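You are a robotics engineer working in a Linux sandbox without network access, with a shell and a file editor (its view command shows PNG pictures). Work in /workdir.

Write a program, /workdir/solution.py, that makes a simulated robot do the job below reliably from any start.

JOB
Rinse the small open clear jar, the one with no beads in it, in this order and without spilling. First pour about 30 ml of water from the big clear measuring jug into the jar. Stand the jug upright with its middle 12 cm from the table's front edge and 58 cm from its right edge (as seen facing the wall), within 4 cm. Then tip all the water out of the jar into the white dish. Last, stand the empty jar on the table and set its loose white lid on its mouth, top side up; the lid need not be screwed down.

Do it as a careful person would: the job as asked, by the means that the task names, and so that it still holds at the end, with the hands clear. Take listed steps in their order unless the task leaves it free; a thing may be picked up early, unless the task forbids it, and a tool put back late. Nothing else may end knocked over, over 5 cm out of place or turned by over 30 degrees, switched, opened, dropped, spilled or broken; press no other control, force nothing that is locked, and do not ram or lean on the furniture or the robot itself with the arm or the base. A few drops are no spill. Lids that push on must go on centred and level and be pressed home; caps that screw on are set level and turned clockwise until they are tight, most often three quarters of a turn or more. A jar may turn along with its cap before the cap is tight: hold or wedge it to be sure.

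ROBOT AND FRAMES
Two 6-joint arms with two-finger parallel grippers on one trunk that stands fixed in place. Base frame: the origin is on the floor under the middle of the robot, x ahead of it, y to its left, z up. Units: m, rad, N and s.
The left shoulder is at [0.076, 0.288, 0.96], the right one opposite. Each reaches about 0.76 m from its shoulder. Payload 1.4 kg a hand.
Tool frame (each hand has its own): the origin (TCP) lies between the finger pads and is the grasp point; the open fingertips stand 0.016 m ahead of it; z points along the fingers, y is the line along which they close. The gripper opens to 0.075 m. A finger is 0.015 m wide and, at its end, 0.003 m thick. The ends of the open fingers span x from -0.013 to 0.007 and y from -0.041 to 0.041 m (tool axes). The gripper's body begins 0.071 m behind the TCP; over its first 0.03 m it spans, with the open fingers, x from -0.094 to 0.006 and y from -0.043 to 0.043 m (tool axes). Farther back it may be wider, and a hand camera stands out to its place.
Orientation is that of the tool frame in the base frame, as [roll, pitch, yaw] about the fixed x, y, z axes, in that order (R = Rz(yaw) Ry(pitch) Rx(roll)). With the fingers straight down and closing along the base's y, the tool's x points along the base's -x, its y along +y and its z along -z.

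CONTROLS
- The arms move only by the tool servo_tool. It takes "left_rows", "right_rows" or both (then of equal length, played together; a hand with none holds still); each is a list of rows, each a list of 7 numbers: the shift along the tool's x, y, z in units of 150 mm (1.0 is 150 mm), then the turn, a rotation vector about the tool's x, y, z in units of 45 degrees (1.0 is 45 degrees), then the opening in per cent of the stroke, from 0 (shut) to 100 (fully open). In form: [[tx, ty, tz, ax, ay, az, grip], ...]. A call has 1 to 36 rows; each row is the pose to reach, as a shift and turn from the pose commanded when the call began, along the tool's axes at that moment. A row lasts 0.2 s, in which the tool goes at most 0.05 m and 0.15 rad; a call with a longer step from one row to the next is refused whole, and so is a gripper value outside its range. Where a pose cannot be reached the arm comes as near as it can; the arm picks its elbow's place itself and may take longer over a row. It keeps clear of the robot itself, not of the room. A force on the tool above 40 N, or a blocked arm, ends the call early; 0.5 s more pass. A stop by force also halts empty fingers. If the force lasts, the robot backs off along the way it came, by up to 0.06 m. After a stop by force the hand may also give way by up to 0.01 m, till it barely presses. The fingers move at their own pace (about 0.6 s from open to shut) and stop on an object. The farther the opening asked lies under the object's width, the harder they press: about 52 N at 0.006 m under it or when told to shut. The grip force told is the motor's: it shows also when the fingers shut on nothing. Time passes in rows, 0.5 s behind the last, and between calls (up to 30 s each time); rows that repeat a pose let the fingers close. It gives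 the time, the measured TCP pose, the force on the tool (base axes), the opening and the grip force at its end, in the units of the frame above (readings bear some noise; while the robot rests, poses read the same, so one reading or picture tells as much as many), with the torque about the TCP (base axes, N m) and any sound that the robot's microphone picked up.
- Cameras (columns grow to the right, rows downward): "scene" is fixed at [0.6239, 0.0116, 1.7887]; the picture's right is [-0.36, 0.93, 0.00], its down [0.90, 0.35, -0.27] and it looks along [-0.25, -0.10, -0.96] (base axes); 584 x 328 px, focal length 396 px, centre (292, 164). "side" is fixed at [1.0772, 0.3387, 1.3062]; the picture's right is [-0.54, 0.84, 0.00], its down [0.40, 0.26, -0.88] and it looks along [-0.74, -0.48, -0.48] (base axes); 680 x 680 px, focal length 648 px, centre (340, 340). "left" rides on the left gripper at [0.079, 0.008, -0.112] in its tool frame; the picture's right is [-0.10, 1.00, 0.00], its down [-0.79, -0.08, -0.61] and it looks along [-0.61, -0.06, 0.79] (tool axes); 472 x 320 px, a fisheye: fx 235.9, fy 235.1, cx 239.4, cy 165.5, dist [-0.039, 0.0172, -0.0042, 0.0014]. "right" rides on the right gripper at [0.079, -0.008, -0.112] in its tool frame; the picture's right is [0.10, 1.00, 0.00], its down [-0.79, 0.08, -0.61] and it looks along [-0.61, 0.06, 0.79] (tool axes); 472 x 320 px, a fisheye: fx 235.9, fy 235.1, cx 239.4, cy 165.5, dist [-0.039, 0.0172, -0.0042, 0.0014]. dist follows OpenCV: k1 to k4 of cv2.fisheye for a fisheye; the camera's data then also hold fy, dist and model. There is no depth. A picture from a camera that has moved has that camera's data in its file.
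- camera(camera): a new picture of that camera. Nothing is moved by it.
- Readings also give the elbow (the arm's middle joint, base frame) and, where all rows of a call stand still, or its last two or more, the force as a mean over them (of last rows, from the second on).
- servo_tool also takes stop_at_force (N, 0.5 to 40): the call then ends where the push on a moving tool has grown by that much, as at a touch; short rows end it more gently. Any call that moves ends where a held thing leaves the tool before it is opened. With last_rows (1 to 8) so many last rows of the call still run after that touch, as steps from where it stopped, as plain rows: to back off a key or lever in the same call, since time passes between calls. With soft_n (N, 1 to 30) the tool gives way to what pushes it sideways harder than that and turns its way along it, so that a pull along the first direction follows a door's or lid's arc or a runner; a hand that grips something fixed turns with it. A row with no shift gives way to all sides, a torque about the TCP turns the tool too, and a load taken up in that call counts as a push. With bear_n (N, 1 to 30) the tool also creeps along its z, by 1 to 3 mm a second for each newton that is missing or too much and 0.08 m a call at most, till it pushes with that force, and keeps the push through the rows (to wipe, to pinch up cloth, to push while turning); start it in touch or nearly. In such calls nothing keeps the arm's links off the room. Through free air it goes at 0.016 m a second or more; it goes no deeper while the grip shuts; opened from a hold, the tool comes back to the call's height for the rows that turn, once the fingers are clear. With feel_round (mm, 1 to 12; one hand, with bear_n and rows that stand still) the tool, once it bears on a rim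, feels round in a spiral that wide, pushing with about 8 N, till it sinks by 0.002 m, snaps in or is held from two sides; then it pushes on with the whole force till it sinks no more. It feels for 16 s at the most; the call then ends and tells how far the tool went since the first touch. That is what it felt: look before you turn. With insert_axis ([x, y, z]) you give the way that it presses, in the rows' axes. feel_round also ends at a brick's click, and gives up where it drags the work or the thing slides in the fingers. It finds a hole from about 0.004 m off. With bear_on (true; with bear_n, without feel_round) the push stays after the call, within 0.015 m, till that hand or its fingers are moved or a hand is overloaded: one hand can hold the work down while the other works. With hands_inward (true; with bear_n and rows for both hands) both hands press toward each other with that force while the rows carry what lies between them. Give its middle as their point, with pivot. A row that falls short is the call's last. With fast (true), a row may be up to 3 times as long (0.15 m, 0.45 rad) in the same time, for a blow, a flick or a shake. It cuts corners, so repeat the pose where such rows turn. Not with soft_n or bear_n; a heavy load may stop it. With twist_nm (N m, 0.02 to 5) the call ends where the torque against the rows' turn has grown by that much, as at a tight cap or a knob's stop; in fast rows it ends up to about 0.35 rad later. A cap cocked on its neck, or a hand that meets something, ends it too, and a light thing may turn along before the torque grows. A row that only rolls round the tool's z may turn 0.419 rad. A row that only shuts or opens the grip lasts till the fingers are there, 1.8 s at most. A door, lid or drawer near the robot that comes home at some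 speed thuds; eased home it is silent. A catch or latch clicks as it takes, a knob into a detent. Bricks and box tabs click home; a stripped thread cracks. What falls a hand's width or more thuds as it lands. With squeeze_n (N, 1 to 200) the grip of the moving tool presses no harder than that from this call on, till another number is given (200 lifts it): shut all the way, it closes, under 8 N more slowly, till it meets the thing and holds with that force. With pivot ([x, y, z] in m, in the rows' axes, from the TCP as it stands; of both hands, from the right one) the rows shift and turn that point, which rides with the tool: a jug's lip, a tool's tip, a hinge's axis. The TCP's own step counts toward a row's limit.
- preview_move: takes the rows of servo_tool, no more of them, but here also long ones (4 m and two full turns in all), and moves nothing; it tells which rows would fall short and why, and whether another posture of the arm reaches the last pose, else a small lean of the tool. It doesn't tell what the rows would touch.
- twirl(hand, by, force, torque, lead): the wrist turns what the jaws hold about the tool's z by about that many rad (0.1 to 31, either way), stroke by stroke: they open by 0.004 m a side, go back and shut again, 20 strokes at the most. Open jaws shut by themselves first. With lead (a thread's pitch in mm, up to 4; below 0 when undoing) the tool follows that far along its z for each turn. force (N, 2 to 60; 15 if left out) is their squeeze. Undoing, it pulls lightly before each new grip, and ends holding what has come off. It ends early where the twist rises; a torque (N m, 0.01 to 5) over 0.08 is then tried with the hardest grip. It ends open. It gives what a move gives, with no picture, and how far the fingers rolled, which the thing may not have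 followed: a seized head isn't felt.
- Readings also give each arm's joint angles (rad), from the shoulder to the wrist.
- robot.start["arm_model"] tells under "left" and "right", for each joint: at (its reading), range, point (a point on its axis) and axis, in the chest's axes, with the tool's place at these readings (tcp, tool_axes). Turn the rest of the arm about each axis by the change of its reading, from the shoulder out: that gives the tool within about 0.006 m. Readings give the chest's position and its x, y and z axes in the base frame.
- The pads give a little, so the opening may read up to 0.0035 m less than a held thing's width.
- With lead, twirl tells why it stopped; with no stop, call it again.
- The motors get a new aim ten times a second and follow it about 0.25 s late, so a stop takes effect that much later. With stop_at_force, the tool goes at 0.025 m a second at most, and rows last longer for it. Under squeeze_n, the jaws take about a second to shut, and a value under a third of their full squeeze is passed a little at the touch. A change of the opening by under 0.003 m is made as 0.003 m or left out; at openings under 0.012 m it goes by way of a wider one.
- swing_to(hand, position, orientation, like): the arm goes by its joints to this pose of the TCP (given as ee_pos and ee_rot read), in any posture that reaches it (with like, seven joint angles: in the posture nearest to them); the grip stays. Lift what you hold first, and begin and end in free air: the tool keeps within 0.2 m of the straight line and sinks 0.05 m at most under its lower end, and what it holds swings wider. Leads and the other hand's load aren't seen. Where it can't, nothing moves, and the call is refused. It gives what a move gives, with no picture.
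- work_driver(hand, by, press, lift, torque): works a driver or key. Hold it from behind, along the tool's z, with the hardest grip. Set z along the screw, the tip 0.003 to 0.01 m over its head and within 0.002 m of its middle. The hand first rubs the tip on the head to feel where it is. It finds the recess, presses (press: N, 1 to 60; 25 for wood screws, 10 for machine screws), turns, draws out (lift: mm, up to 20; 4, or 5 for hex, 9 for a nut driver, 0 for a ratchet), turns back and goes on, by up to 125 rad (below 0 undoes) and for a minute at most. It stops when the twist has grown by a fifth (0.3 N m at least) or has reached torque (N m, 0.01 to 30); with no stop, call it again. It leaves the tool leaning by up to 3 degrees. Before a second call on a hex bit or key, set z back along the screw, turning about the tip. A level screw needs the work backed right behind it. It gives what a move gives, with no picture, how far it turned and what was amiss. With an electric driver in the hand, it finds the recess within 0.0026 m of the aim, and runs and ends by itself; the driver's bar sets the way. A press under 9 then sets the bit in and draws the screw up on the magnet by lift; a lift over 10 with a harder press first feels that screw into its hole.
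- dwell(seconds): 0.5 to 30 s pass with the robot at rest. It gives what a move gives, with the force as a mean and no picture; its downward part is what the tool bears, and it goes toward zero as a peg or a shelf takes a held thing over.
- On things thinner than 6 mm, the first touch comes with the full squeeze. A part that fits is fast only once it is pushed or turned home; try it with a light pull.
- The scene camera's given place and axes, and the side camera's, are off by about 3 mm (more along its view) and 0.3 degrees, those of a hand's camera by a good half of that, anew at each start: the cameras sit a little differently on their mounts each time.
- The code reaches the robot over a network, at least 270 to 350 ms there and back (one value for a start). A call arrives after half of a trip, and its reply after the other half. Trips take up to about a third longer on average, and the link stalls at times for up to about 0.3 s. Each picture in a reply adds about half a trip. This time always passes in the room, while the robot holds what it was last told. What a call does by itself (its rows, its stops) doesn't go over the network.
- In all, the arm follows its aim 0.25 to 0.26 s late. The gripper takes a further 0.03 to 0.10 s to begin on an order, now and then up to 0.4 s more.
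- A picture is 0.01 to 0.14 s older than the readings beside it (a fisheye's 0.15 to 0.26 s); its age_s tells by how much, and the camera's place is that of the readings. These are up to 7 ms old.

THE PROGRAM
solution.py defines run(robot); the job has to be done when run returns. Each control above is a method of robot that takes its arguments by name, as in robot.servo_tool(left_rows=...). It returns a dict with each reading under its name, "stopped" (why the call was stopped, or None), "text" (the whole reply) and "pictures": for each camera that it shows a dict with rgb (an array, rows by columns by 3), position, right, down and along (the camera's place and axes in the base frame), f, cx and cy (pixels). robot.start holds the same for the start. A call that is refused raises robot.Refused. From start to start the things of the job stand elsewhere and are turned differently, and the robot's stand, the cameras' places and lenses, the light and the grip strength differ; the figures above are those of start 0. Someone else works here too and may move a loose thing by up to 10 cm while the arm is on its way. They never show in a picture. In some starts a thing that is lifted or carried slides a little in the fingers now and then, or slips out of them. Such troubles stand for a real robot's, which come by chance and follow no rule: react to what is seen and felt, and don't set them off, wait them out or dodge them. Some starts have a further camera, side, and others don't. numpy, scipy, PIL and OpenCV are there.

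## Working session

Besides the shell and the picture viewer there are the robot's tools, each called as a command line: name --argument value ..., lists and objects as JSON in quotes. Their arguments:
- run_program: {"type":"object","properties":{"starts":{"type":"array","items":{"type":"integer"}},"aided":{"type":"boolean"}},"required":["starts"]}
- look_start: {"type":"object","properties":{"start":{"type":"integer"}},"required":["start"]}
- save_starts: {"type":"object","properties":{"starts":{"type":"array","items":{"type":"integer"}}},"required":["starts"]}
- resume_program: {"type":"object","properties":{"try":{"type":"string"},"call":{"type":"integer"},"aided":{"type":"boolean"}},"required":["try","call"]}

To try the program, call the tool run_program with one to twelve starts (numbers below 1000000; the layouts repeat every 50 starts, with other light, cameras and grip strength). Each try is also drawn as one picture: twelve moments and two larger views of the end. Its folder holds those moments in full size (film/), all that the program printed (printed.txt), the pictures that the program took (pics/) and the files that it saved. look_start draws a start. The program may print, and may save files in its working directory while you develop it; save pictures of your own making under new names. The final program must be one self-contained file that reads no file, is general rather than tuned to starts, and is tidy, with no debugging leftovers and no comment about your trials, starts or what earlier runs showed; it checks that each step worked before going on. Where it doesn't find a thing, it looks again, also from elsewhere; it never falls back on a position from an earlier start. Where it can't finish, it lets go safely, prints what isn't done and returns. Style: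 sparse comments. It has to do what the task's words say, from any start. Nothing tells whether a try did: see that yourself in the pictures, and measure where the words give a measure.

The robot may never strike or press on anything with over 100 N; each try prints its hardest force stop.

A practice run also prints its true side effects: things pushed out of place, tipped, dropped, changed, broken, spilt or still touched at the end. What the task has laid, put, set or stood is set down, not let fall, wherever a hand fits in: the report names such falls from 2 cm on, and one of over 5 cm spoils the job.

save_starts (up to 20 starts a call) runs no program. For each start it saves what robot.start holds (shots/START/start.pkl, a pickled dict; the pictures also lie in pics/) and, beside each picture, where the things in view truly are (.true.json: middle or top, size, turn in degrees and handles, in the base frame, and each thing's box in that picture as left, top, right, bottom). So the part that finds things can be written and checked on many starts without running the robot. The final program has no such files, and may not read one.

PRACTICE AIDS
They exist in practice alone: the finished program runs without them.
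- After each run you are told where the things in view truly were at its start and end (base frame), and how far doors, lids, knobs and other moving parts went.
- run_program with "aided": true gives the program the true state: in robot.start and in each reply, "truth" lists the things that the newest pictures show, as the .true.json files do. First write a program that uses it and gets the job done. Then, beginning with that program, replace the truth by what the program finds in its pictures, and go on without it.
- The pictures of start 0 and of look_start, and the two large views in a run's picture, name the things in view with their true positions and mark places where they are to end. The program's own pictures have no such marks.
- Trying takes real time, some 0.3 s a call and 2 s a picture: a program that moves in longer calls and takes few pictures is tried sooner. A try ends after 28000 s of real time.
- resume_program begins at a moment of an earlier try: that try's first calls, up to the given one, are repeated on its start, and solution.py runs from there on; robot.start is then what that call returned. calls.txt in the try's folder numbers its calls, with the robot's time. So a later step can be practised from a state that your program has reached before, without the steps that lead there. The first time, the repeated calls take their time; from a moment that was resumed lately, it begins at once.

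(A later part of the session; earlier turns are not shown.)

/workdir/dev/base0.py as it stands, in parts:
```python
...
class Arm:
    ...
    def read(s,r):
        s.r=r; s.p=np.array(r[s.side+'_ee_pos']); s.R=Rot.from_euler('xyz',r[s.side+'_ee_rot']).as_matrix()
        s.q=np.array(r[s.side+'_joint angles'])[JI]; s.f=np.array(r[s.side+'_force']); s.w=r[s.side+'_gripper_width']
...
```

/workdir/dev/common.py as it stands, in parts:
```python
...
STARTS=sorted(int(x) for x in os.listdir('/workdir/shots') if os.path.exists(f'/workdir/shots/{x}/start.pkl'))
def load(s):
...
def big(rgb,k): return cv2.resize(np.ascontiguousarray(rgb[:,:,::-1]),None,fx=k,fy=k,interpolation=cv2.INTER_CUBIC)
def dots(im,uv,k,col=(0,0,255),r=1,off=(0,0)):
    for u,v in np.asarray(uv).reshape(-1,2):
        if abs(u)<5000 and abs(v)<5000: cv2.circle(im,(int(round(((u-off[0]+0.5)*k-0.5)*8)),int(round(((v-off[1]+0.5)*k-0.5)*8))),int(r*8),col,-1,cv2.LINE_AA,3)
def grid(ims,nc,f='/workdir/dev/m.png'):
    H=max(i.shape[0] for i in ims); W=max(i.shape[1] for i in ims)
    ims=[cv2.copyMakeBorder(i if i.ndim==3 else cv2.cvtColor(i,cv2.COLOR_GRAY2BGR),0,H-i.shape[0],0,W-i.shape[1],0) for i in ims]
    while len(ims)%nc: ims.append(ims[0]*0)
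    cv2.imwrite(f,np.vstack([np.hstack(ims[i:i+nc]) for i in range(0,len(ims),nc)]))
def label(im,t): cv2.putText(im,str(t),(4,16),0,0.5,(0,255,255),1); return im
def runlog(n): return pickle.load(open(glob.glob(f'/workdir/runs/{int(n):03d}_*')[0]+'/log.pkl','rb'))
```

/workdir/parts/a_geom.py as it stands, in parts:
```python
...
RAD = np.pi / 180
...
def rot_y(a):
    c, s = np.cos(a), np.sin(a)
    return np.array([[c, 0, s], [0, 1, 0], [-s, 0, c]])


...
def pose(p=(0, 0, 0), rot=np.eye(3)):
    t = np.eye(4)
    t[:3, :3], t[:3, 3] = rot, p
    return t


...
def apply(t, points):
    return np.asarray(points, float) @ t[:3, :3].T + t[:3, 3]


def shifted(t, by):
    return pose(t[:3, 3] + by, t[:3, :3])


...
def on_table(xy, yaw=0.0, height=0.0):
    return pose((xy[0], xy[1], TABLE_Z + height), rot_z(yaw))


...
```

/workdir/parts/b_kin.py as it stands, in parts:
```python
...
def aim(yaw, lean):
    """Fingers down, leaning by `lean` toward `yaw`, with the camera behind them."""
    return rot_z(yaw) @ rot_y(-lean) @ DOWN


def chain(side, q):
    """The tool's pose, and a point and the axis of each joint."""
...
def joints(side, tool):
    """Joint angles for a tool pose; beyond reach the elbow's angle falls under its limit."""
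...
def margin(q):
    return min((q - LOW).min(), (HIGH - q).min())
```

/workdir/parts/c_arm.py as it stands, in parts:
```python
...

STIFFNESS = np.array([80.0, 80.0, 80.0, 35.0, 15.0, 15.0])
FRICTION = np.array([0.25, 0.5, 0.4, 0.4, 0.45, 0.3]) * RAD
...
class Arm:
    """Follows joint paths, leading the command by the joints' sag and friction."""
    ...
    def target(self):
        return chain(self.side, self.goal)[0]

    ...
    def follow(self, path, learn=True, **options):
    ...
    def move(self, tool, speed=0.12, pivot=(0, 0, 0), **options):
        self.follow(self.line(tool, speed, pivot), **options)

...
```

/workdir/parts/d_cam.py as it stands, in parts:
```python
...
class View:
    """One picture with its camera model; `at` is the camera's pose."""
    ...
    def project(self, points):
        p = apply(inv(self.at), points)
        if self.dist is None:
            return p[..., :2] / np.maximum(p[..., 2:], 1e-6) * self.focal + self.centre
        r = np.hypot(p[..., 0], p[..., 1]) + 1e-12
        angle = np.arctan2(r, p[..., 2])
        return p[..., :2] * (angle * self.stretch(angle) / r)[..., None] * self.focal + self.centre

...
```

```bash
cd /workdir; head -42 runs/010_start44/printed.txt | cut -c1-170; ls runs/010_start44/pics/*left.png | xargs -n1 basename | tr '\n' ' '; P=runs/010_start44/pics; python3 - <<'E'
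exec(open('dev/common.py').read())
L=runlog(10); ims=[]
for i,(n,kw,r,nt) in enumerate(L):
    if n=='camera' and kw['camera']=='left':
        ims.append(label(big(r['pictures']['left']['rgb'][50:230,60:200],2),i))
grid(ims[:20],5)
E
```

```text
look [0.4167 0.1228 0.835 ] 0.8058935775018381
look [0.4167 0.1228 0.835 ] 0.8058935775018381
0.19014742125055273 0.43379023242177706
5 pre r t10.7 dp [0.6 0.2 2. ] dq [ 0.18 -0.44 -0.15  0.41 -0.36  0.03] bias [-0.2  0.2 -0.2 -0.5  0.4 -0. ] m0.19 w 0.075
7 in r t13.7 dp [ 2.3 -0.1  1.4] dq [-0.24  0.3  -0.24 -0.61  0.42 -0.02] bias [ 0.1 -0.1  0.1  0.1 -0.   0. ] m0.44 w 0.075
     jug tilt 0.0/0 lip [ 0.6223 -0.2062  0.9045] G [-74.7  -0.3  96.4] lean 70.5 F [-3.1 -0.3  1.9] [-0.01, 0.04, -0.02]
10 grip r t16.5 dp [ 2.8 -0.4  1.6] dq [-0.33  0.26 -0.37 -0.38  0.72  0.72] bias [ 0.1 -0.1  0.1  0.1 -0.   0. ] m0.44 w 0.0198
     jug tilt -0.3/1 lip [ 0.6231 -0.2095  0.906 ] G [-75.   -1.2  96. ] lean 70.1 F [-2.8  0.3  0.8] [-0.1, -0.03, -0.04]
13 lift r t20.2 dp [-5.2 -0.7 -6.5] dq [ 0.07 -0.67 -0.58  4.11 -0.03  0.16] bias [ 0.   0.6  0.6 -4.1 -0.  -0.2] m0.52 w 0.0198
     jug tilt 2.5/3 lip [ 0.6187 -0.2122  0.9407] G [-73.3  -0.9  97.6] lean 70.1 F [-0.3  0.  -7.1] [-0.03, 0.19, 0.0]
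     jug tilt 2.6/3 lip [ 0.6188 -0.2121  0.9406] G [-73.1  -0.7  98. ] lean 70.2 F [-0.1 -0.5 -7.1] [-0.03, 0.21, -0.03]
16 20 r t30.8 dp [1.8 1.2 0.6] dq [-0.02 -0.3   0.7  -1.54 -0.16 -0.3 ] bias [ 0.   0.9 -0.1 -2.5  0.2  0.2] m0.47 w 0.0198
     jug tilt 18.6/19 lip [0.3647 0.0033 0.9352] G [-74.6  -2.8  99.6] lean 70.0 F [-0.2 -1.2 -6.4] [-0.12, 0.15, 0.06]
18 35 r t33.8 dp [ 1.4  2.3 -1.5] dq [ 0.39  0.44  0.09 -0.8  -0.38  0.41] bias [-0.3  0.4 -0.1 -1.7  0.6 -0.3] m0.91 w 0.0198
     jug tilt 34.9/35 lip [0.3931 0.0303 0.9013] G [-74.6  -3.1 100.2] lean 70.1 F [-2.8 -2.8 -5.9] [-0.07, 0.07, -0.01]
20 45 r t36.3 dp [1.5 1.7 1.3] dq [-0.03 -0.02 -0.13 -0.39  0.06 -0.28] bias [-0.3  0.5  0.  -1.3  0.5  0. ] m0.82 w 0.0198
     jug tilt 44.4/45 lip [0.4132 0.0534 0.8796] G [-75.3  -2.8 100.9] lean 70.1 F [-3.2 -3.9 -5.8] [-0.01, 0.07, -0.02]
22 52 r t38.5 dp [ 2.1  1.5 -0.2] dq [-0.22  0.11 -0.03 -0.58  0.35 -0.05] bias [-0.2  0.4  0.1 -0.7  0.2  0.1] m0.65 w 0.0198
     jug tilt 51.9/52 lip [0.4162 0.0515 0.8571] G [-76.6  -3.7 100.9] lean 70.5 F [-2.7 -3.4 -5.6] [-0.04, 0.05, 0.02]
24 55 r t40.1 dp [ 0.3 -0.5  0.6] dq [-0.26 -0.16  0.1  -0.07  0.42  0.05] bias [ 0.   0.5 -0.  -0.6 -0.3  0. ] m0.56 w 0.0198
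     jug tilt 54.7/55 lip [0.4106 0.0523 0.8516] G [-77.1  -4.9 101.1] lean 70.4 F [-3.9 -2.5 -7.9] [-0.02, -0.05, -0.09]
jar [0.417 0.054 0.76 ]
28 57.0 r t43.2 dp [ 1.8 -0.3  1.8] dq [ 0.09  0.05 -0.49  0.26 -0.74 -0.16] bias [ 0.   0.5  0.4 -0.9  0.5  0.2] m0.52 w 0.0198
     jug tilt 56.7/57 lip [0.4178 0.0465 0.8449] G [-77.4  -4.  101.6] lean 70.2 F [-4.5 -5.1 -5. ] [-0.01, 0.01, 0.04]
32 58.0 r t45.7 dp [-1.   0.4  0.1] dq [-0.14 -0.12  0.18 -0.07  0.69  0.18] bias [ 0.1  0.6  0.3 -0.8 -0.2 -0. ] m0.49 w 0.0198
     jug tilt 57.6/58 lip [0.4109 0.0519 0.8432] G [-77.6  -6.2 101.5] lean 70.1 F [-4.4 -2.2 -5.8] [-0.03, -0.03, -0.02]
36 59.0 r t48.1 dp [-0.2 -0.  -0. ] dq [ 0.25 -0.3   0.43 -0.41 -0.59 -0.2 ] bias [-0.1  0.9 -0.2 -0.4  0.4  0.2] m0.45 w 0.0198
     jug tilt 58.5/59 lip [0.4181 0.0458 0.8435] G [-77.6  -1.7 101.1] lean 70.1 F [ 0.6 -0.6 -3.8] [-0.04, 0.05, 0.05]
40 60.0 r t50.6 dp [ 0.   0.1 -0.4] dq [-0.17  0.18 -0.15  0.14  0.51  0.34] bias [ 0.1  0.7 -0.  -0.5 -0.2 -0.1] m0.40 w 0.0198
     jug tilt 59.6/60 lip [0.413  0.051  0.8425] G [-77.9  -5.  101.3] lean 69.9 F [-4.3 -2.6 -5.5] [-0.05, -0.03, 0.0]
45 61.0 r t53.6 dp [0.5 0.6 0. ] dq [ 0.19 -0.1   0.13 -0.3  -0.52 -0.37] bias [-0.1  0.8 -0.1 -0.2  0.4  0.2] m0.37 w 0.0198
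     jug tilt 60.6/61 lip [0.4181 0.0469 0.8436] G [-77.4  -2.4 100.9] lean 70.2 F [-6.8 -7.3 -7.1] [0.07, 0.0, 0.02]
49 62.0 r t56.0 dp [ 0.4  1.4 -0.7] dq [-0.13  0.38 -0.39  0.08  0.66  0.36] bias [-0.   0.5  0.3 -0.3 -0.3 -0.1] m0.32 w 0.0198
     jug tilt 61.4/62 lip [0.4118 0.0544 0.8432] G [-77.5  -5.7 100.9] lean 69.8 F [-4.1 -2.4 -6.7] [0.03, -0.03, -0.03]
53 63.0 r t58.5 dp [ 0.1 -0.2  1. ] dq [ 0.12 -0.33  0.24 -0.23 -0.39 -0.17] bias [-0.1  0.8  0.  -0.   0.1  0. ] m0.29 w 0.0198
     jug tilt 62.1/63 lip [0.4183 0.0471 0.8449] G [-78.   -2.6 101.1] lean 69.8 F [-4.  -4.2 -5.7] [0.03, 0.01, 0.03]
58 64.0 r t61.4 dp [ 0.7 -0.2 -1. ] dq [-0.23  0.11  0.07 -0.14  0.29 -0.06] bias [ 0.1  0.7 -0.   0.1 -0.2  0.1] m0.24 w 0.0198
     jug tilt 63.1/64 lip [0.4142 0.0512 0.8432] G [-77.6  -5.1 101.4] lean 69.5 F [-5.1 -3.5 -6.2] [0.01, -0.02, -0.03]
62 65.0 r t63.9 dp [-0.5 -0.8  1.4] dq [ 0.15 -0.41  0.3  -0.07 -0.36  0.3 ] bias [-0.   1.1 -0.3  0.2  0.2 -0.2] m0.20 w 0.0198
     jug tilt 64.7/65 lip [0.4168 0.0458 0.8442] G [-77.9  -2.5 101. ] lean 70.2 F [-4.8 -5.5 -5.9] [-0.01, 0.0, -0.01]
66 66.0 r t66.4 dp [0.3 1.  1.1] dq [-0.12  0.44 -0.94  0.63  0.35 -0.5 ] bias [ 0.1  0.7  0.6 -0.4 -0.2  0.3] m0.16 w 0.0198
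     jug tilt 66.2/66 lip [0.4147 0.0502 0.8426] G [-78.6  -4.6 100.5] lean 70.4 F [-7.2 -6.4 -7.2] [-0.04, -0.1, 0.03]
000_left.png 003_left.png 034_left.png 035_left.png 038_left.png 040_left.png 043_left.png 044_left.png 047_left.png 048_left.png 053_left.png 054_left.png 057_left.png 058_left.png 062_left.png 063_left.png 067_left.png 068_left.png 072_left.png 073_left.png 076_left.png 077_left.png 082_left.png 083_left.png 086_left.png 087_left.png 091_left.png 092_left.png 095_left.png 096_left.png 
```

View /workdir/dev/m.png

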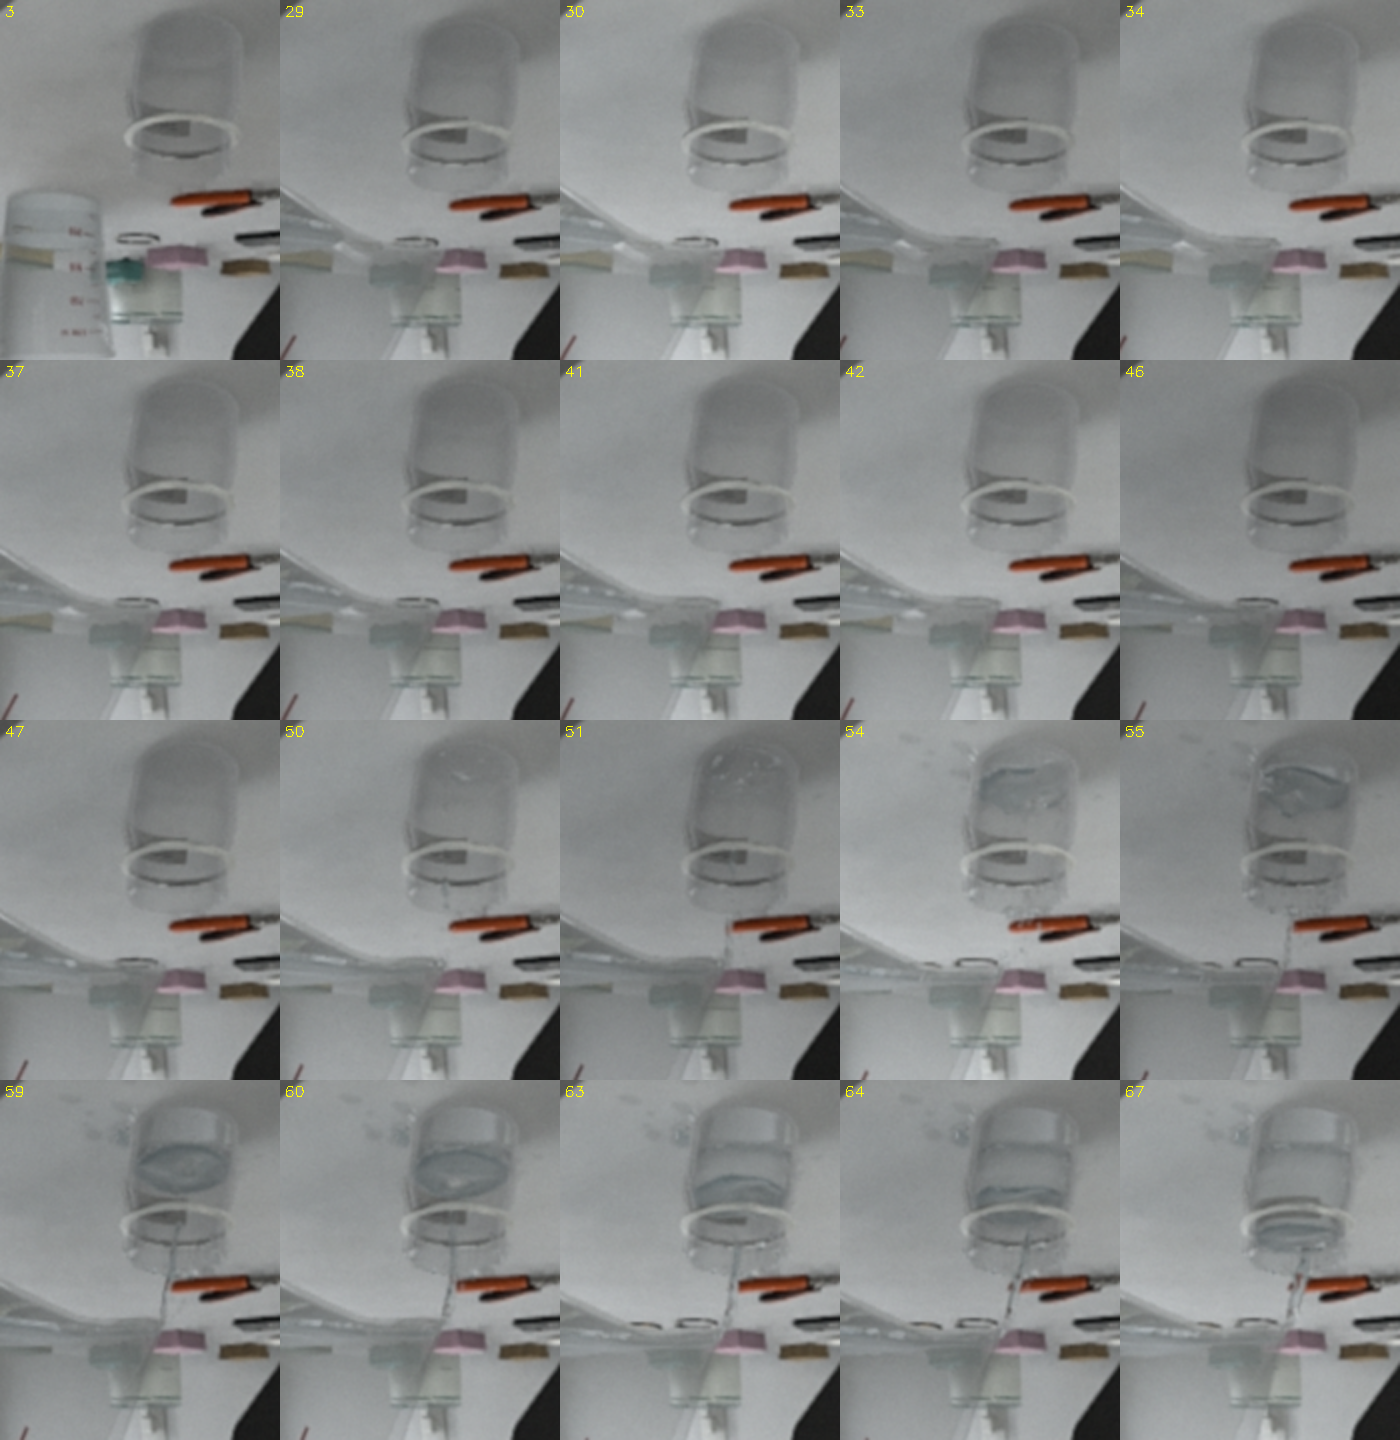

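```bash
cd /workdir; python3 - <<'E'
exec(open('dev/common.py').read())
L=runlog(10); ims=[]
for i in (6,8,11,17,25,52,59,61):
    n,kw,r,nt=L[i]; c=kw['camera']
    ims.append(label(big(r['pictures'][c]['rgb'],1.4),i))
grid(ims,2)
E
```

```text
(no output)
```

View /workdir/dev/m.png

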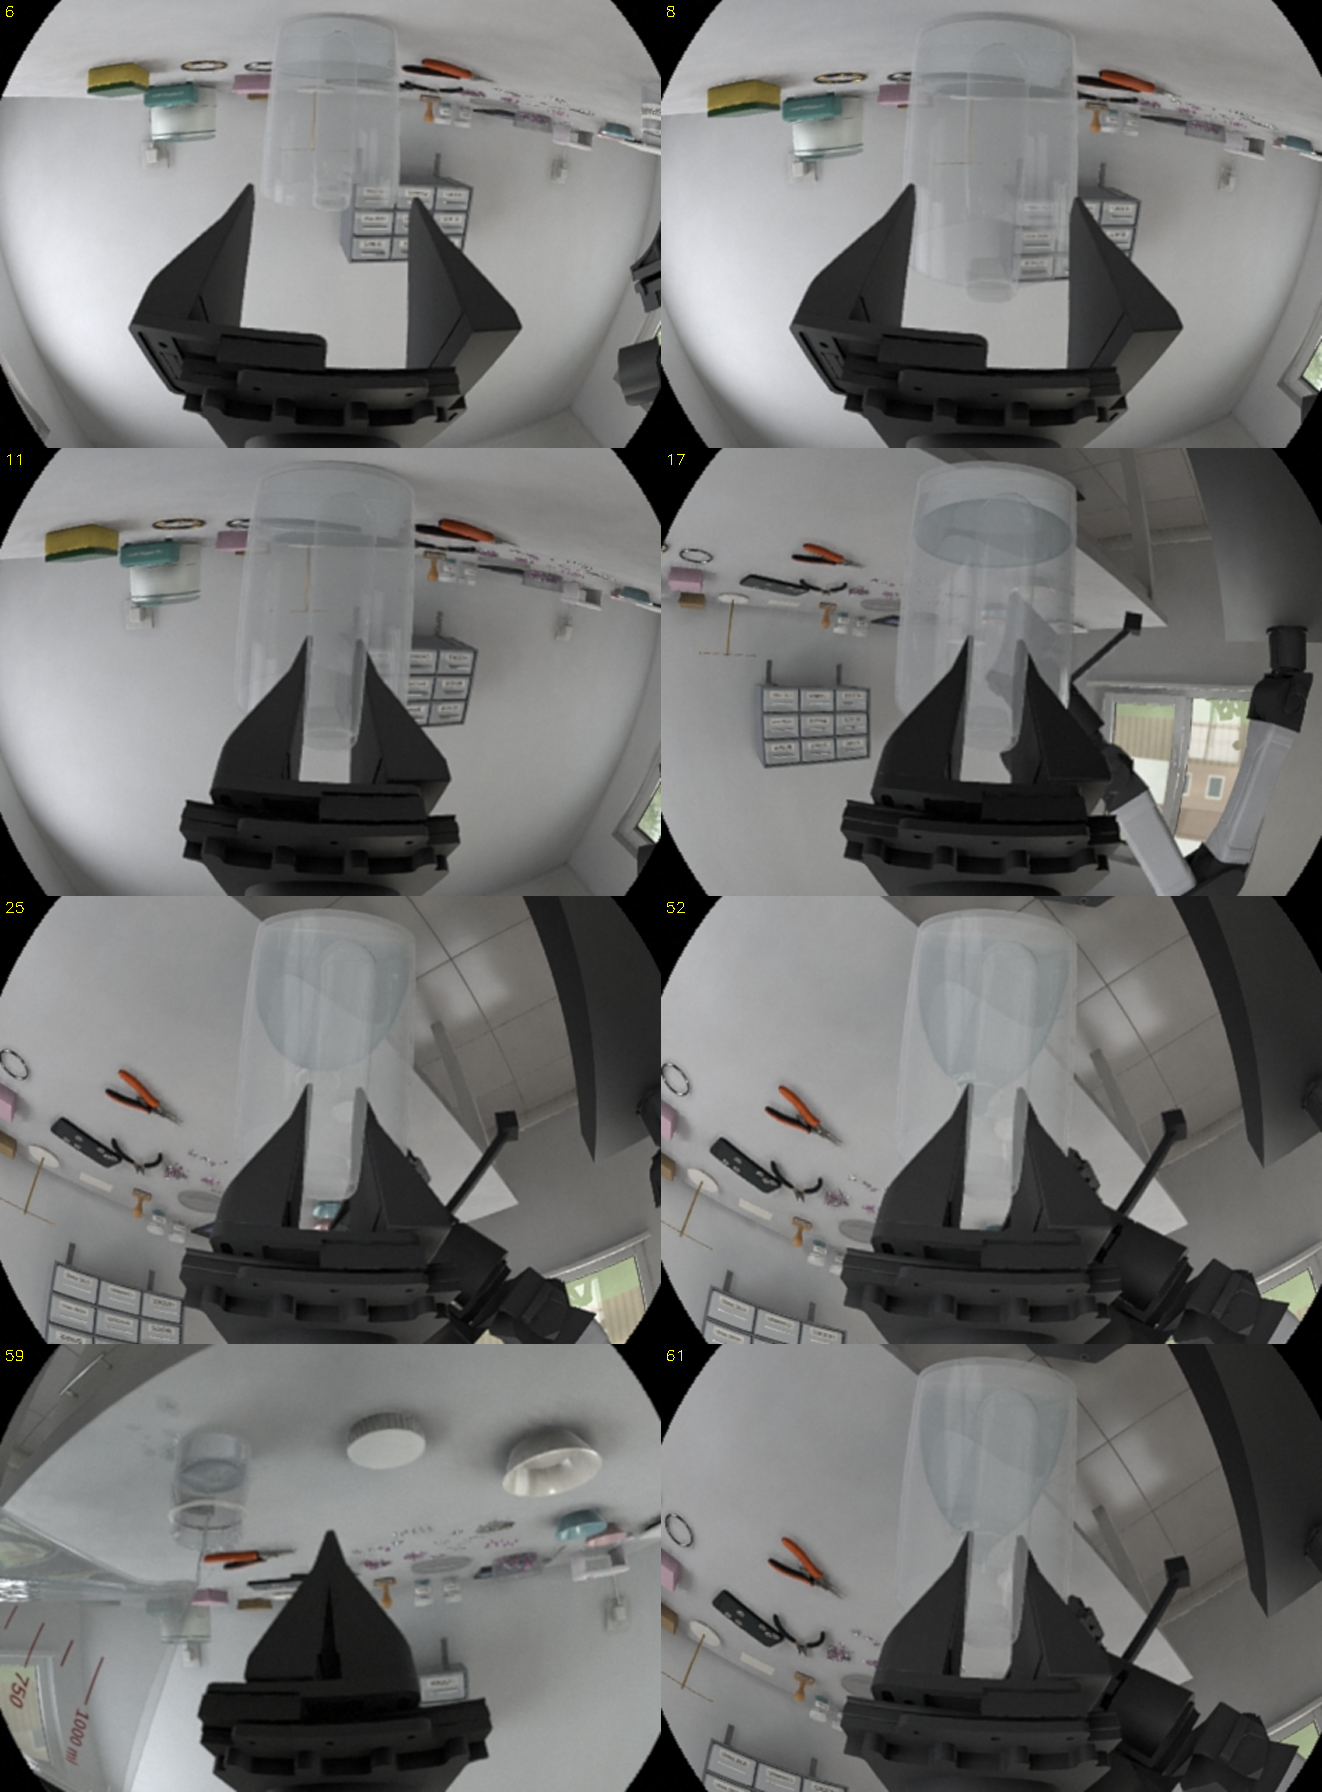

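```bash
cd /workdir; cat > dev/t.py <<'E'
exec(open('dev/common.py').read())
ims=[]
for s in STARTS[:40:2]:
    d,T=load(s); V=View(d['pictures']['scene']); tb=T['work table']['top']
    xs=np.arange(tb[0]-0.42,tb[0]-0.05,0.0015); ys=np.arange(tb[1]+0.36,tb[1]-0.45,-0.0015)
    X,Y=np.meshgrid(xs[::-1],ys,indexing='ij'); uv=V.project(np.stack([X,Y,X*0+0.775],-1)).astype(np.float32)
    im=cv2.remap(V.rgb[:,:,::-1].copy(),uv[...,0],uv[...,1],cv2.INTER_CUBIC)
    ims.append(label(im,s))
grid(ims,3)
E
python3 dev/t.py
```

```text
(no output)
```

View /workdir/dev/m.png

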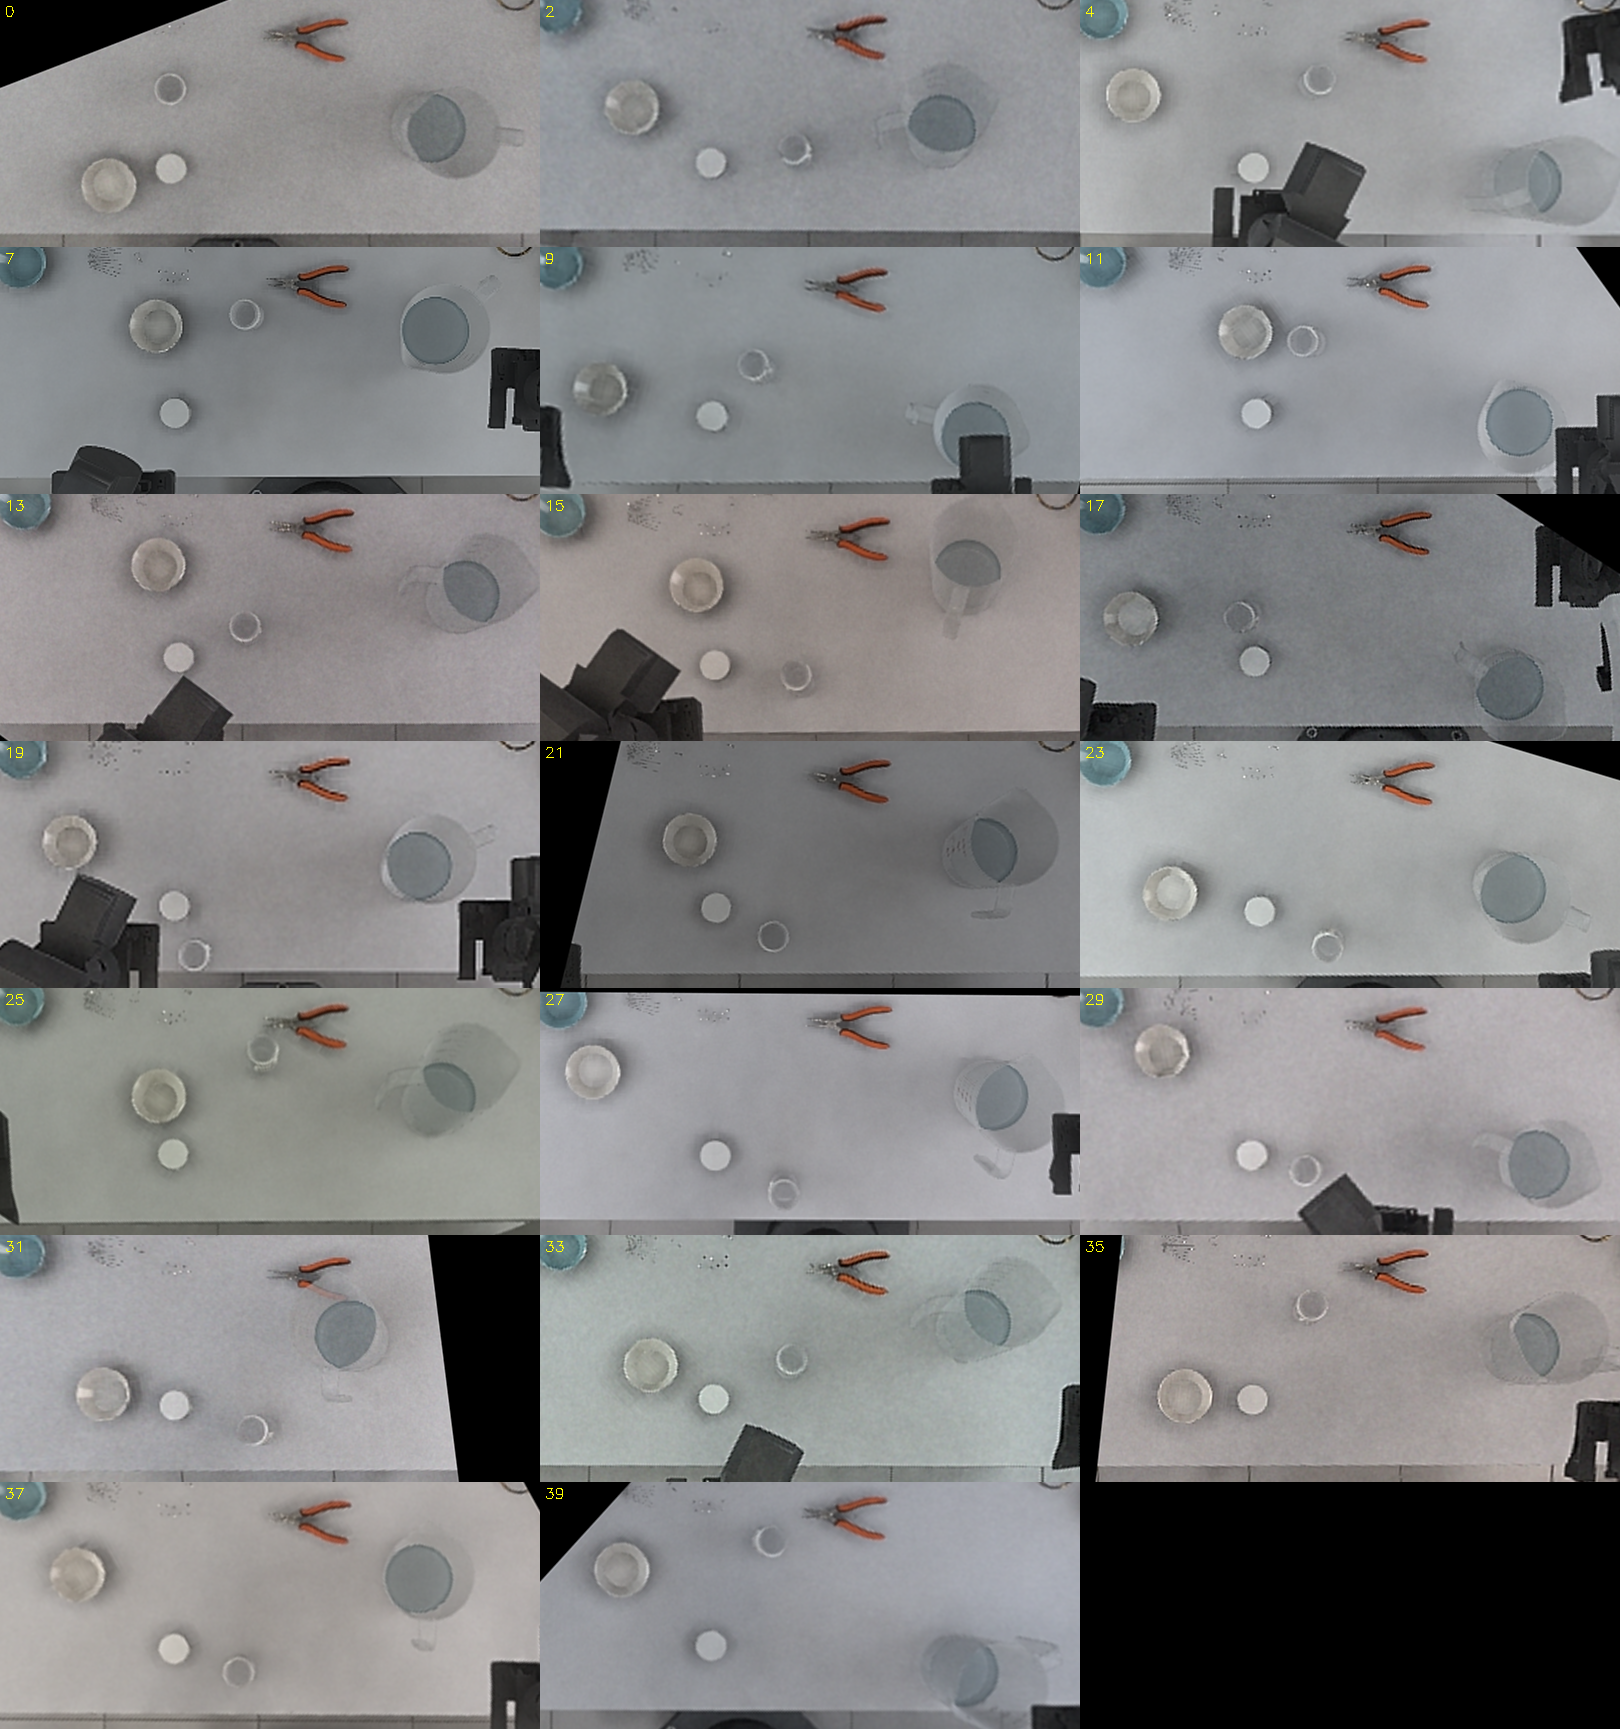

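```bash
cd /workdir; cat > dev/t.py <<'E'
exec(open('dev/common.py').read())
lip=np.array([0.0715,0,0.145])
for lean in (55,62,70,78):
    G=pose([-0.077,0,0.095],aim(0,lean*RAD))
    print('lean',lean)
    for r in (0.34,0.38,0.42,0.46,0.5,0.55,0.6,0.65):
        row=[]
        for y in (0,20,40,60,80,100):
            J=on_table((0.06+r,-0.3),y*RAD); row.append(min(margin(joints('right',shifted(J@G,[0,0,h]))) for h in (0,0.05)))
        p=[]
        for tl in (45,60,66,72):
            rot=rot_y(tl*RAD); p.append(margin(joints('right',pose(np.array([0.06+r,-0.3,0.76+0.08+max(0,58-tl)*0.002])-rot@lip,rot)@G)))
        print('  r',r,np.round(row,2),'pour',np.round(p,2))
ims=[]
L=runlog(10)
for i in (12,27):
    V=View(L[i][2]['pictures']['side']); im=big(V.rgb,1.3)
    r=[x[2] for x in L[:i] if x[0]!='camera'][-1]
    for side in ('left','right'):
        T=pose(r[side+'_ee_pos'],Rotation.from_euler('xyz',r[side+'_ee_rot']).as_matrix()); t,p,a=chain(side,joints(side,T))
        dots(im,V.project(p),1.3,(0,0,255),3); dots(im,V.project(apply(T,[[0,0,0],[0.079,0,-0.112]])),1.3,(0,255,0),3)
    for x in (0.1,0.15,0.2): dots(im,V.project(np.array([[x,y,0.9] for y in np.arange(-0.5,0.51,0.02)])),1.3,(0,255,255),1)
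    ims.append(im)
grid(ims,2)
E
python3 dev/t.py
```

```text
lean 55
  r 0.34 [ 0.06  0.17  0.48  0.38 -0.1  -0.42] pour [0.52 0.29 0.16 0.01]
  r 0.38 [ 0.18  0.29  0.59  0.5  -0.03 -0.46] pour [ 0.55  0.27  0.11 -0.06]
  r 0.42 [ 0.33  0.43  0.71  0.58  0.   -0.76] pour [ 0.55  0.22  0.04 -0.16]
  r 0.46 [ 0.48  0.58  0.74  0.58 -0.1  -0.87] pour [ 0.53  0.15 -0.08 -0.38]
  r 0.5 [ 0.64  0.74  0.76  0.59 -0.39 -1.  ] pour [ 0.49  0.03 -0.34 -0.63]
  r 0.55 [ 0.86  0.96  0.78  0.57 -0.67 -1.4 ] pour [ 0.4  -0.35 -0.61 -0.89]
  r 0.6 [ 1.1   1.13  0.8   0.   -1.05 -1.86] pour [ 0.23 -0.71 -1.01 -1.32]
  r 0.65 [ 1.11  1.    0.58 -0.57 -1.47 -2.36] pour [-0.43 -1.12 -1.45 -1.79]
lean 62
  r 0.34 [-0.06  0.07  0.43  0.25 -0.25 -0.54] pour [0.61 0.39 0.26 0.12]
  r 0.38 [ 0.07  0.19  0.52  0.4  -0.17 -0.67] pour [0.66 0.39 0.23 0.07]
  r 0.42 [ 0.22  0.33  0.59  0.45 -0.13 -0.92] pour [ 0.68  0.36  0.18 -0.01]
  r 0.46 [ 0.37  0.48  0.63  0.46 -0.25 -1.04] pour [ 0.68  0.31  0.1  -0.15]
  r 0.5 [ 0.54  0.64  0.66  0.46 -0.51 -1.17] pour [ 0.65  0.22 -0.04 -0.47]
  r 0.55 [ 0.75  0.85  0.69  0.47 -0.72 -1.52] pour [ 0.59  0.02 -0.43 -0.72]
  r 0.6 [ 0.98  1.08  0.71  0.21 -1.1  -1.99] pour [ 0.47 -0.5  -0.81 -1.13]
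  r 0.65 [ 1.1   1.1   0.73 -0.48 -1.52 -2.49] pour [ 0.04 -0.9  -1.23 -1.57]
lean 70
  r 0.34 [-0.19 -0.04  0.36  0.04 -0.46 -0.69] pour [0.65 0.51 0.38 0.24]
  r 0.38 [-0.04  0.09  0.42  0.24 -0.38 -0.99] pour [0.75 0.52 0.37 0.21]
  r 0.42 [ 0.11  0.23  0.47  0.31 -0.34 -1.11] pour [0.83 0.51 0.34 0.16]
  r 0.46 [ 0.27  0.38  0.51  0.32 -0.51 -1.24] pour [0.85 0.48 0.28 0.07]
  r 0.5 [ 0.44  0.54  0.55  0.32 -0.71 -1.38] pour [ 0.84  0.42  0.19 -0.1 ]
  r 0.55 [ 0.6   0.72  0.58  0.33 -0.82 -1.64] pour [ 0.8   0.3  -0.05 -0.5 ]
  r 0.6 [ 0.71  0.82  0.61  0.35 -1.2  -2.12] pour [ 0.72 -0.27 -0.57 -0.89]
  r 0.65 [ 0.83  0.94  0.64 -0.37 -1.61 -2.64] pour [ 0.52 -0.63 -0.96 -1.31]
lean 78
  r 0.34 [-1.24 -0.11  0.21 -0.29 -0.7  -0.85] pour [0.55 0.62 0.5  0.37]
  r 0.38 [-0.36  0.    0.28 -0.05 -0.64 -1.18] pour [0.63 0.66 0.51 0.36]
  r 0.42 [-0.12  0.1   0.35  0.18 -0.62 -1.31] pour [0.73 0.67 0.5  0.33]
  r 0.46 [ 0.03  0.19  0.41  0.17 -0.92 -1.45] pour [0.85 0.66 0.47 0.27]
  r 0.5 [ 0.15  0.29  0.45  0.18 -1.   -1.6 ] pour [1.   0.62 0.41 0.17]
  r 0.55 [ 0.29  0.4   0.5   0.19 -1.11 -1.82] pour [ 1.01  0.54  0.27 -0.28]
  r 0.6 [ 0.42  0.53  0.54  0.21 -1.34 -2.25] pour [ 0.96  0.39 -0.33 -0.64]
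  r 0.65 [ 0.56  0.66  0.57  0.   -1.77 -2.78] pour [ 0.81 -0.37 -0.7  -1.04]
```

View /workdir/dev/m.png

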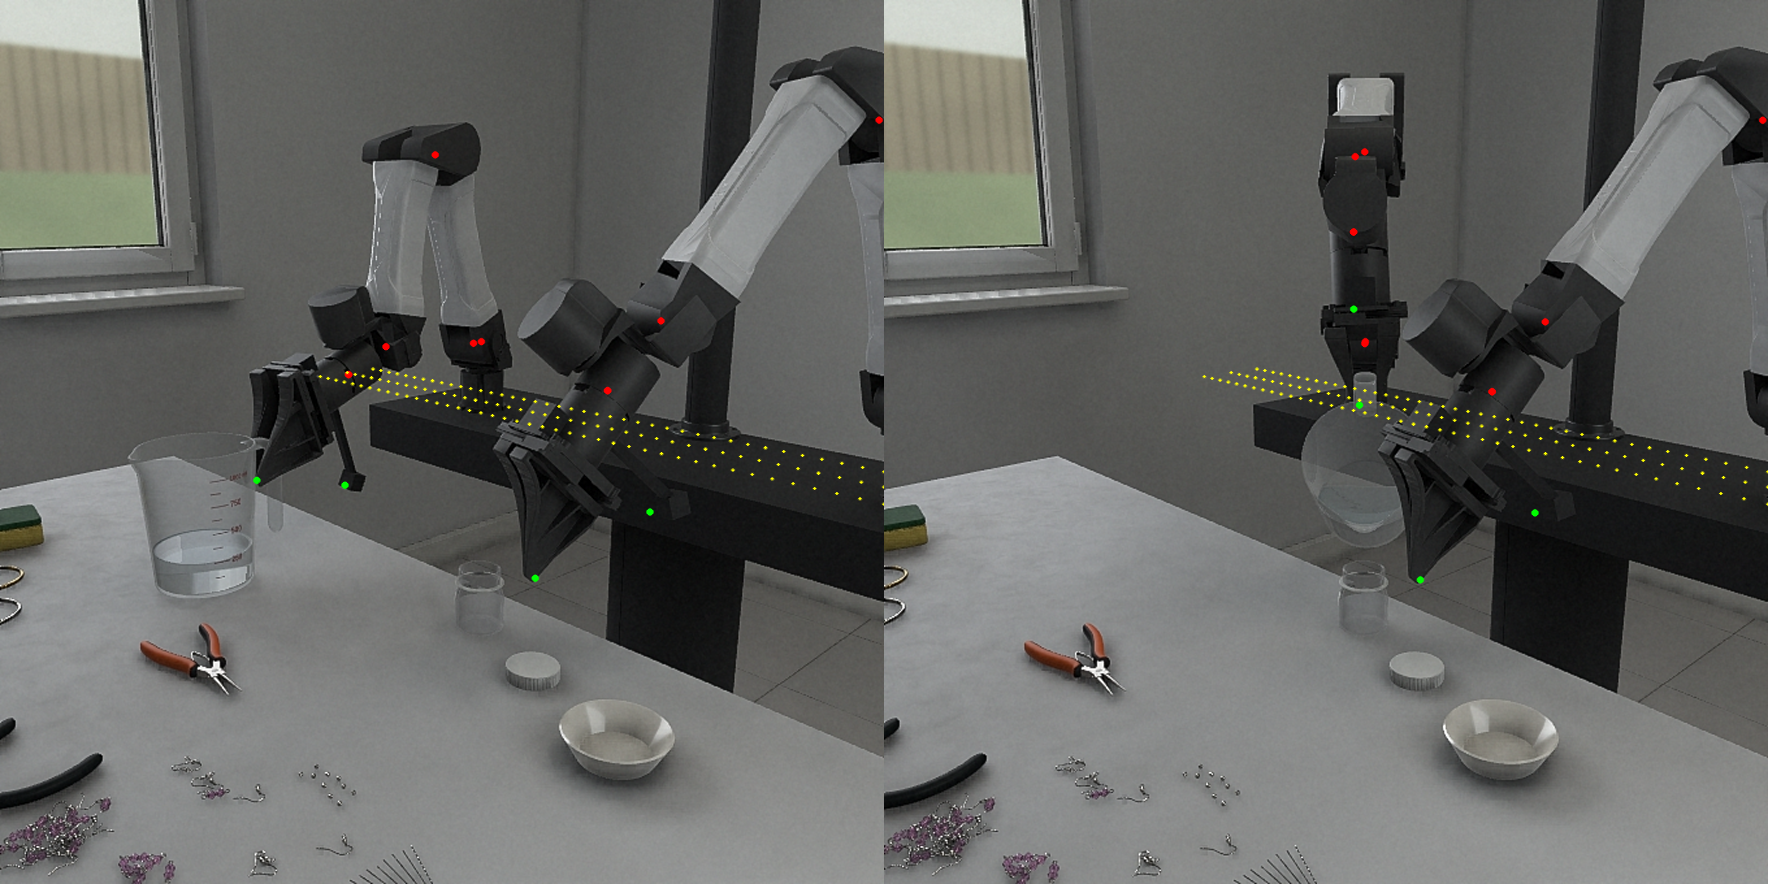

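```bash
cd /workdir; sed -i 's/80.0, 80.0, 80.0, 35.0, 15.0, 15.0/80.0, 80.0, 80.0, 16.0, 15.0, 15.0/' parts/c_arm.py; cat > dev/p5.py <<'E'
def main(robot):
    L,R=Arm(robot,'left'),Arm(robot,'right')
    def jmove(A,q):
        n=int(np.abs(q-A.goal).max()/0.07)+2; t=np.arange(1,n+1)/n
        A.follow([A.goal+(q-A.goal)*s for s in t*t*(3-2*t)])
    for A,s in((L,1),(R,-1)):
        A.opening=0.0
        A.move(pose([min(A.target[0,3],0.3),A.target[1,3],1.0],A.target[:3,:3]),speed=0.15)
        jmove(A,joints(A.side,pose([0.2,0.5*s,1.0],aim(s*0.9,0.2))))
    robot.camera(camera='scene'); robot.camera(camera='side')
    for A,s in((L,1),(R,-1)):
        for p,yaw,lean in (((0.38,0.25,0.98),0,0),((0.40,0.2,0.98),-70,0),((0.45,0.15,0.97),-20,20),((0.5,0.12,0.97),-70,30),((0.52,0.25,0.97),40,30),((0.6,0.15,0.97),-15,45),((0.5,0.05,0.97),-30,15),((0.35,0.1,1.05),0,-10),((0.33,0.3,0.97),-20,10)):
            q=joints(A.side,pose([p[0],p[1]*s,p[2]],aim(s*yaw*RAD,lean*RAD)))
            if margin(q)<0.02: print('skip',p,yaw,lean); continue
            jmove(A,q); robot.camera(camera=A.side)
        jmove(A,joints(A.side,pose([0.2,0.5*s,1.0],aim(s*0.9,0.2))))
E
cat parts/*.py dev/dbg.py dev/p5.py > solution.py
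```

```text
(no output)
```

run_program --starts '[44,21,7]' --aided true

```text
start 44: the program ran to its end; ended at 81 s after 36 calls; force stops 0; side effects: none; picture: runs/011_start44/film.png
truly, at the start (base frame, m): water jug middle [0.537, -0.217, 0.832], turned -173.0 degrees; spare bead jar middle [0.417, 0.054, 0.789], turned 11.0 degrees; work table top [0.75, 0.05, 0.76], turned -90.0 degrees; sorting dish middle [0.491, 0.265, 0.772], turned 85.0 degrees; jar lid middle [0.45, 0.15, 0.766], turned -90.0 degrees; brass bangle middle [0.72, -0.37, 0.762], turned -90.0 degrees; sponge middle [0.68, -0.48, 0.776]; round-nose pliers handle middle [0.632, -0.055, 0.766], turned to -0.0 degrees (shut 0.0, open 15.0); steel bangle middle [0.75, -0.285, 0.762], turned -90.0 degrees; round-nose pliers middle [0.657, -0.051, 0.766], turned -90.0 degrees
truly, at the end (base frame, m): water jug middle [0.537, -0.217, 0.832], turned -173.0 degrees; spare bead jar middle [0.417, 0.054, 0.789], turned 11.0 degrees; work table top [0.75, 0.05, 0.76], turned -90.0 degrees; sorting dish middle [0.491, 0.265, 0.772], turned 85.0 degrees; jar lid middle [0.45, 0.15, 0.766], turned -90.0 degrees
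truly, parts that move: round-nose pliers handle turns from 0 (shut) to 15 (open) degrees: -0 at the start, -0 to -0 on the way, -0 at the end
skip (0.5, 0.05, 0.97) -30 15
skip (0.35, 0.1, 1.05) 0 -10
skip (0.5, 0.05, 0.97) -30 15
skip (0.35, 0.1, 1.05) 0 -10

start 21: the program ran to its end; ended at 82 s after 36 calls; force stops 0; side effects: none; picture: runs/011_start21/film.png
truly, at the start (base frame, m): water jug middle [0.515, -0.294, 0.832], turned 174.0 degrees; spare bead jar middle [0.406, 0.016, 0.789], turned -177.0 degrees; work table top [0.75, 0.0, 0.76], turned -90.0 degrees; sorting dish middle [0.551, 0.139, 0.772], turned -110.0 degrees; jar lid middle [0.45, 0.1, 0.766], turned -90.0 degrees
truly, at the end (base frame, m): water jug middle [0.515, -0.294, 0.832], turned 174.0 degrees; spare bead jar middle [0.406, 0.016, 0.789], turned -177.0 degrees; work table top [0.75, 0.0, 0.76], turned -90.0 degrees; sorting dish middle [0.551, 0.139, 0.772], turned -110.0 degrees; jar lid middle [0.45, 0.1, 0.766], turned -90.0 degrees
truly, parts that move: kitchen scale tare button slides from 0 (shut) to 2 (open) mm: -0 at the start, -0 to -0 on the way, -0 at the end; round-nose pliers handle turns from 0 (shut) to 15 (open) degrees: -0 at the start, -0 to -0 on the way, -0 at the end; bead drop turns from -125 (shut) to 125 (open) degrees: -101.1 at the start, -101.1 to -101.1 on the way, -101.1 at the end
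skip (0.5, 0.05, 0.97) -30 15
skip (0.35, 0.1, 1.05) 0 -10
skip (0.5, 0.05, 0.97) -30 15
skip (0.35, 0.1, 1.05) 0 -10

start 7: the program ran to its end; ended at 83 s after 36 calls; force stops 0; side effects: none; picture: runs/011_start7/film.png
truly, at the start (base frame, m): water jug middle [0.533, -0.205, 0.832], turned -49.0 degrees; spare bead jar middle [0.548, 0.087, 0.789], turned -175.0 degrees; work table top [0.7, 0.1, 0.76], turned -90.0 degrees; sorting dish middle [0.532, 0.225, 0.772], turned -100.0 degrees; jar lid middle [0.4, 0.2, 0.766], turned -90.0 degrees; sponge middle [0.63, -0.43, 0.776]; brass bangle middle [0.67, -0.32, 0.762], turned -90.0 degrees; steel bangle middle [0.7, -0.235, 0.762], turned -90.0 degrees; round-nose pliers handle middle [0.582, -0.005, 0.766], turned to -0.0 degrees (shut 0.0, open 15.0); round-nose pliers middle [0.607, -0.001, 0.766], turned -90.0 degrees; gift box lid middle [0.82, -0.26, 0.781], turned -90.0 degrees; gift box middle [0.82, -0.26, 0.773], turned -90.0 degrees
truly, at the end (base frame, m): water jug middle [0.533, -0.205, 0.832], turned -49.0 degrees; spare bead jar middle [0.548, 0.087, 0.789], turned -175.0 degrees; work table top [0.7, 0.1, 0.76], turned -90.0 degrees; sorting dish middle [0.532, 0.225, 0.772], turned -100.0 degrees; jar lid middle [0.4, 0.2, 0.766], turned -90.0 degrees
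truly, parts that move: round-nose pliers handle turns from 0 (shut) to 15 (open) degrees: -0 at the start, -0 to -0 on the way, -0 at the end; bead drop turns from -125 (shut) to 125 (open) degrees: -101.1 at the start, -101.1 to -101.1 on the way, -101.1 at the end; cleaner time key slides from 0 (shut) to 2 (open) mm: -0 at the start, -0 to -0 on the way, -0 at the end
skip (0.5, 0.05, 0.97) -30 15
skip (0.35, 0.1, 1.05) 0 -10
skip (0.5, 0.05, 0.97) -30 15
skip (0.35, 0.1, 1.05) 0 -10
```

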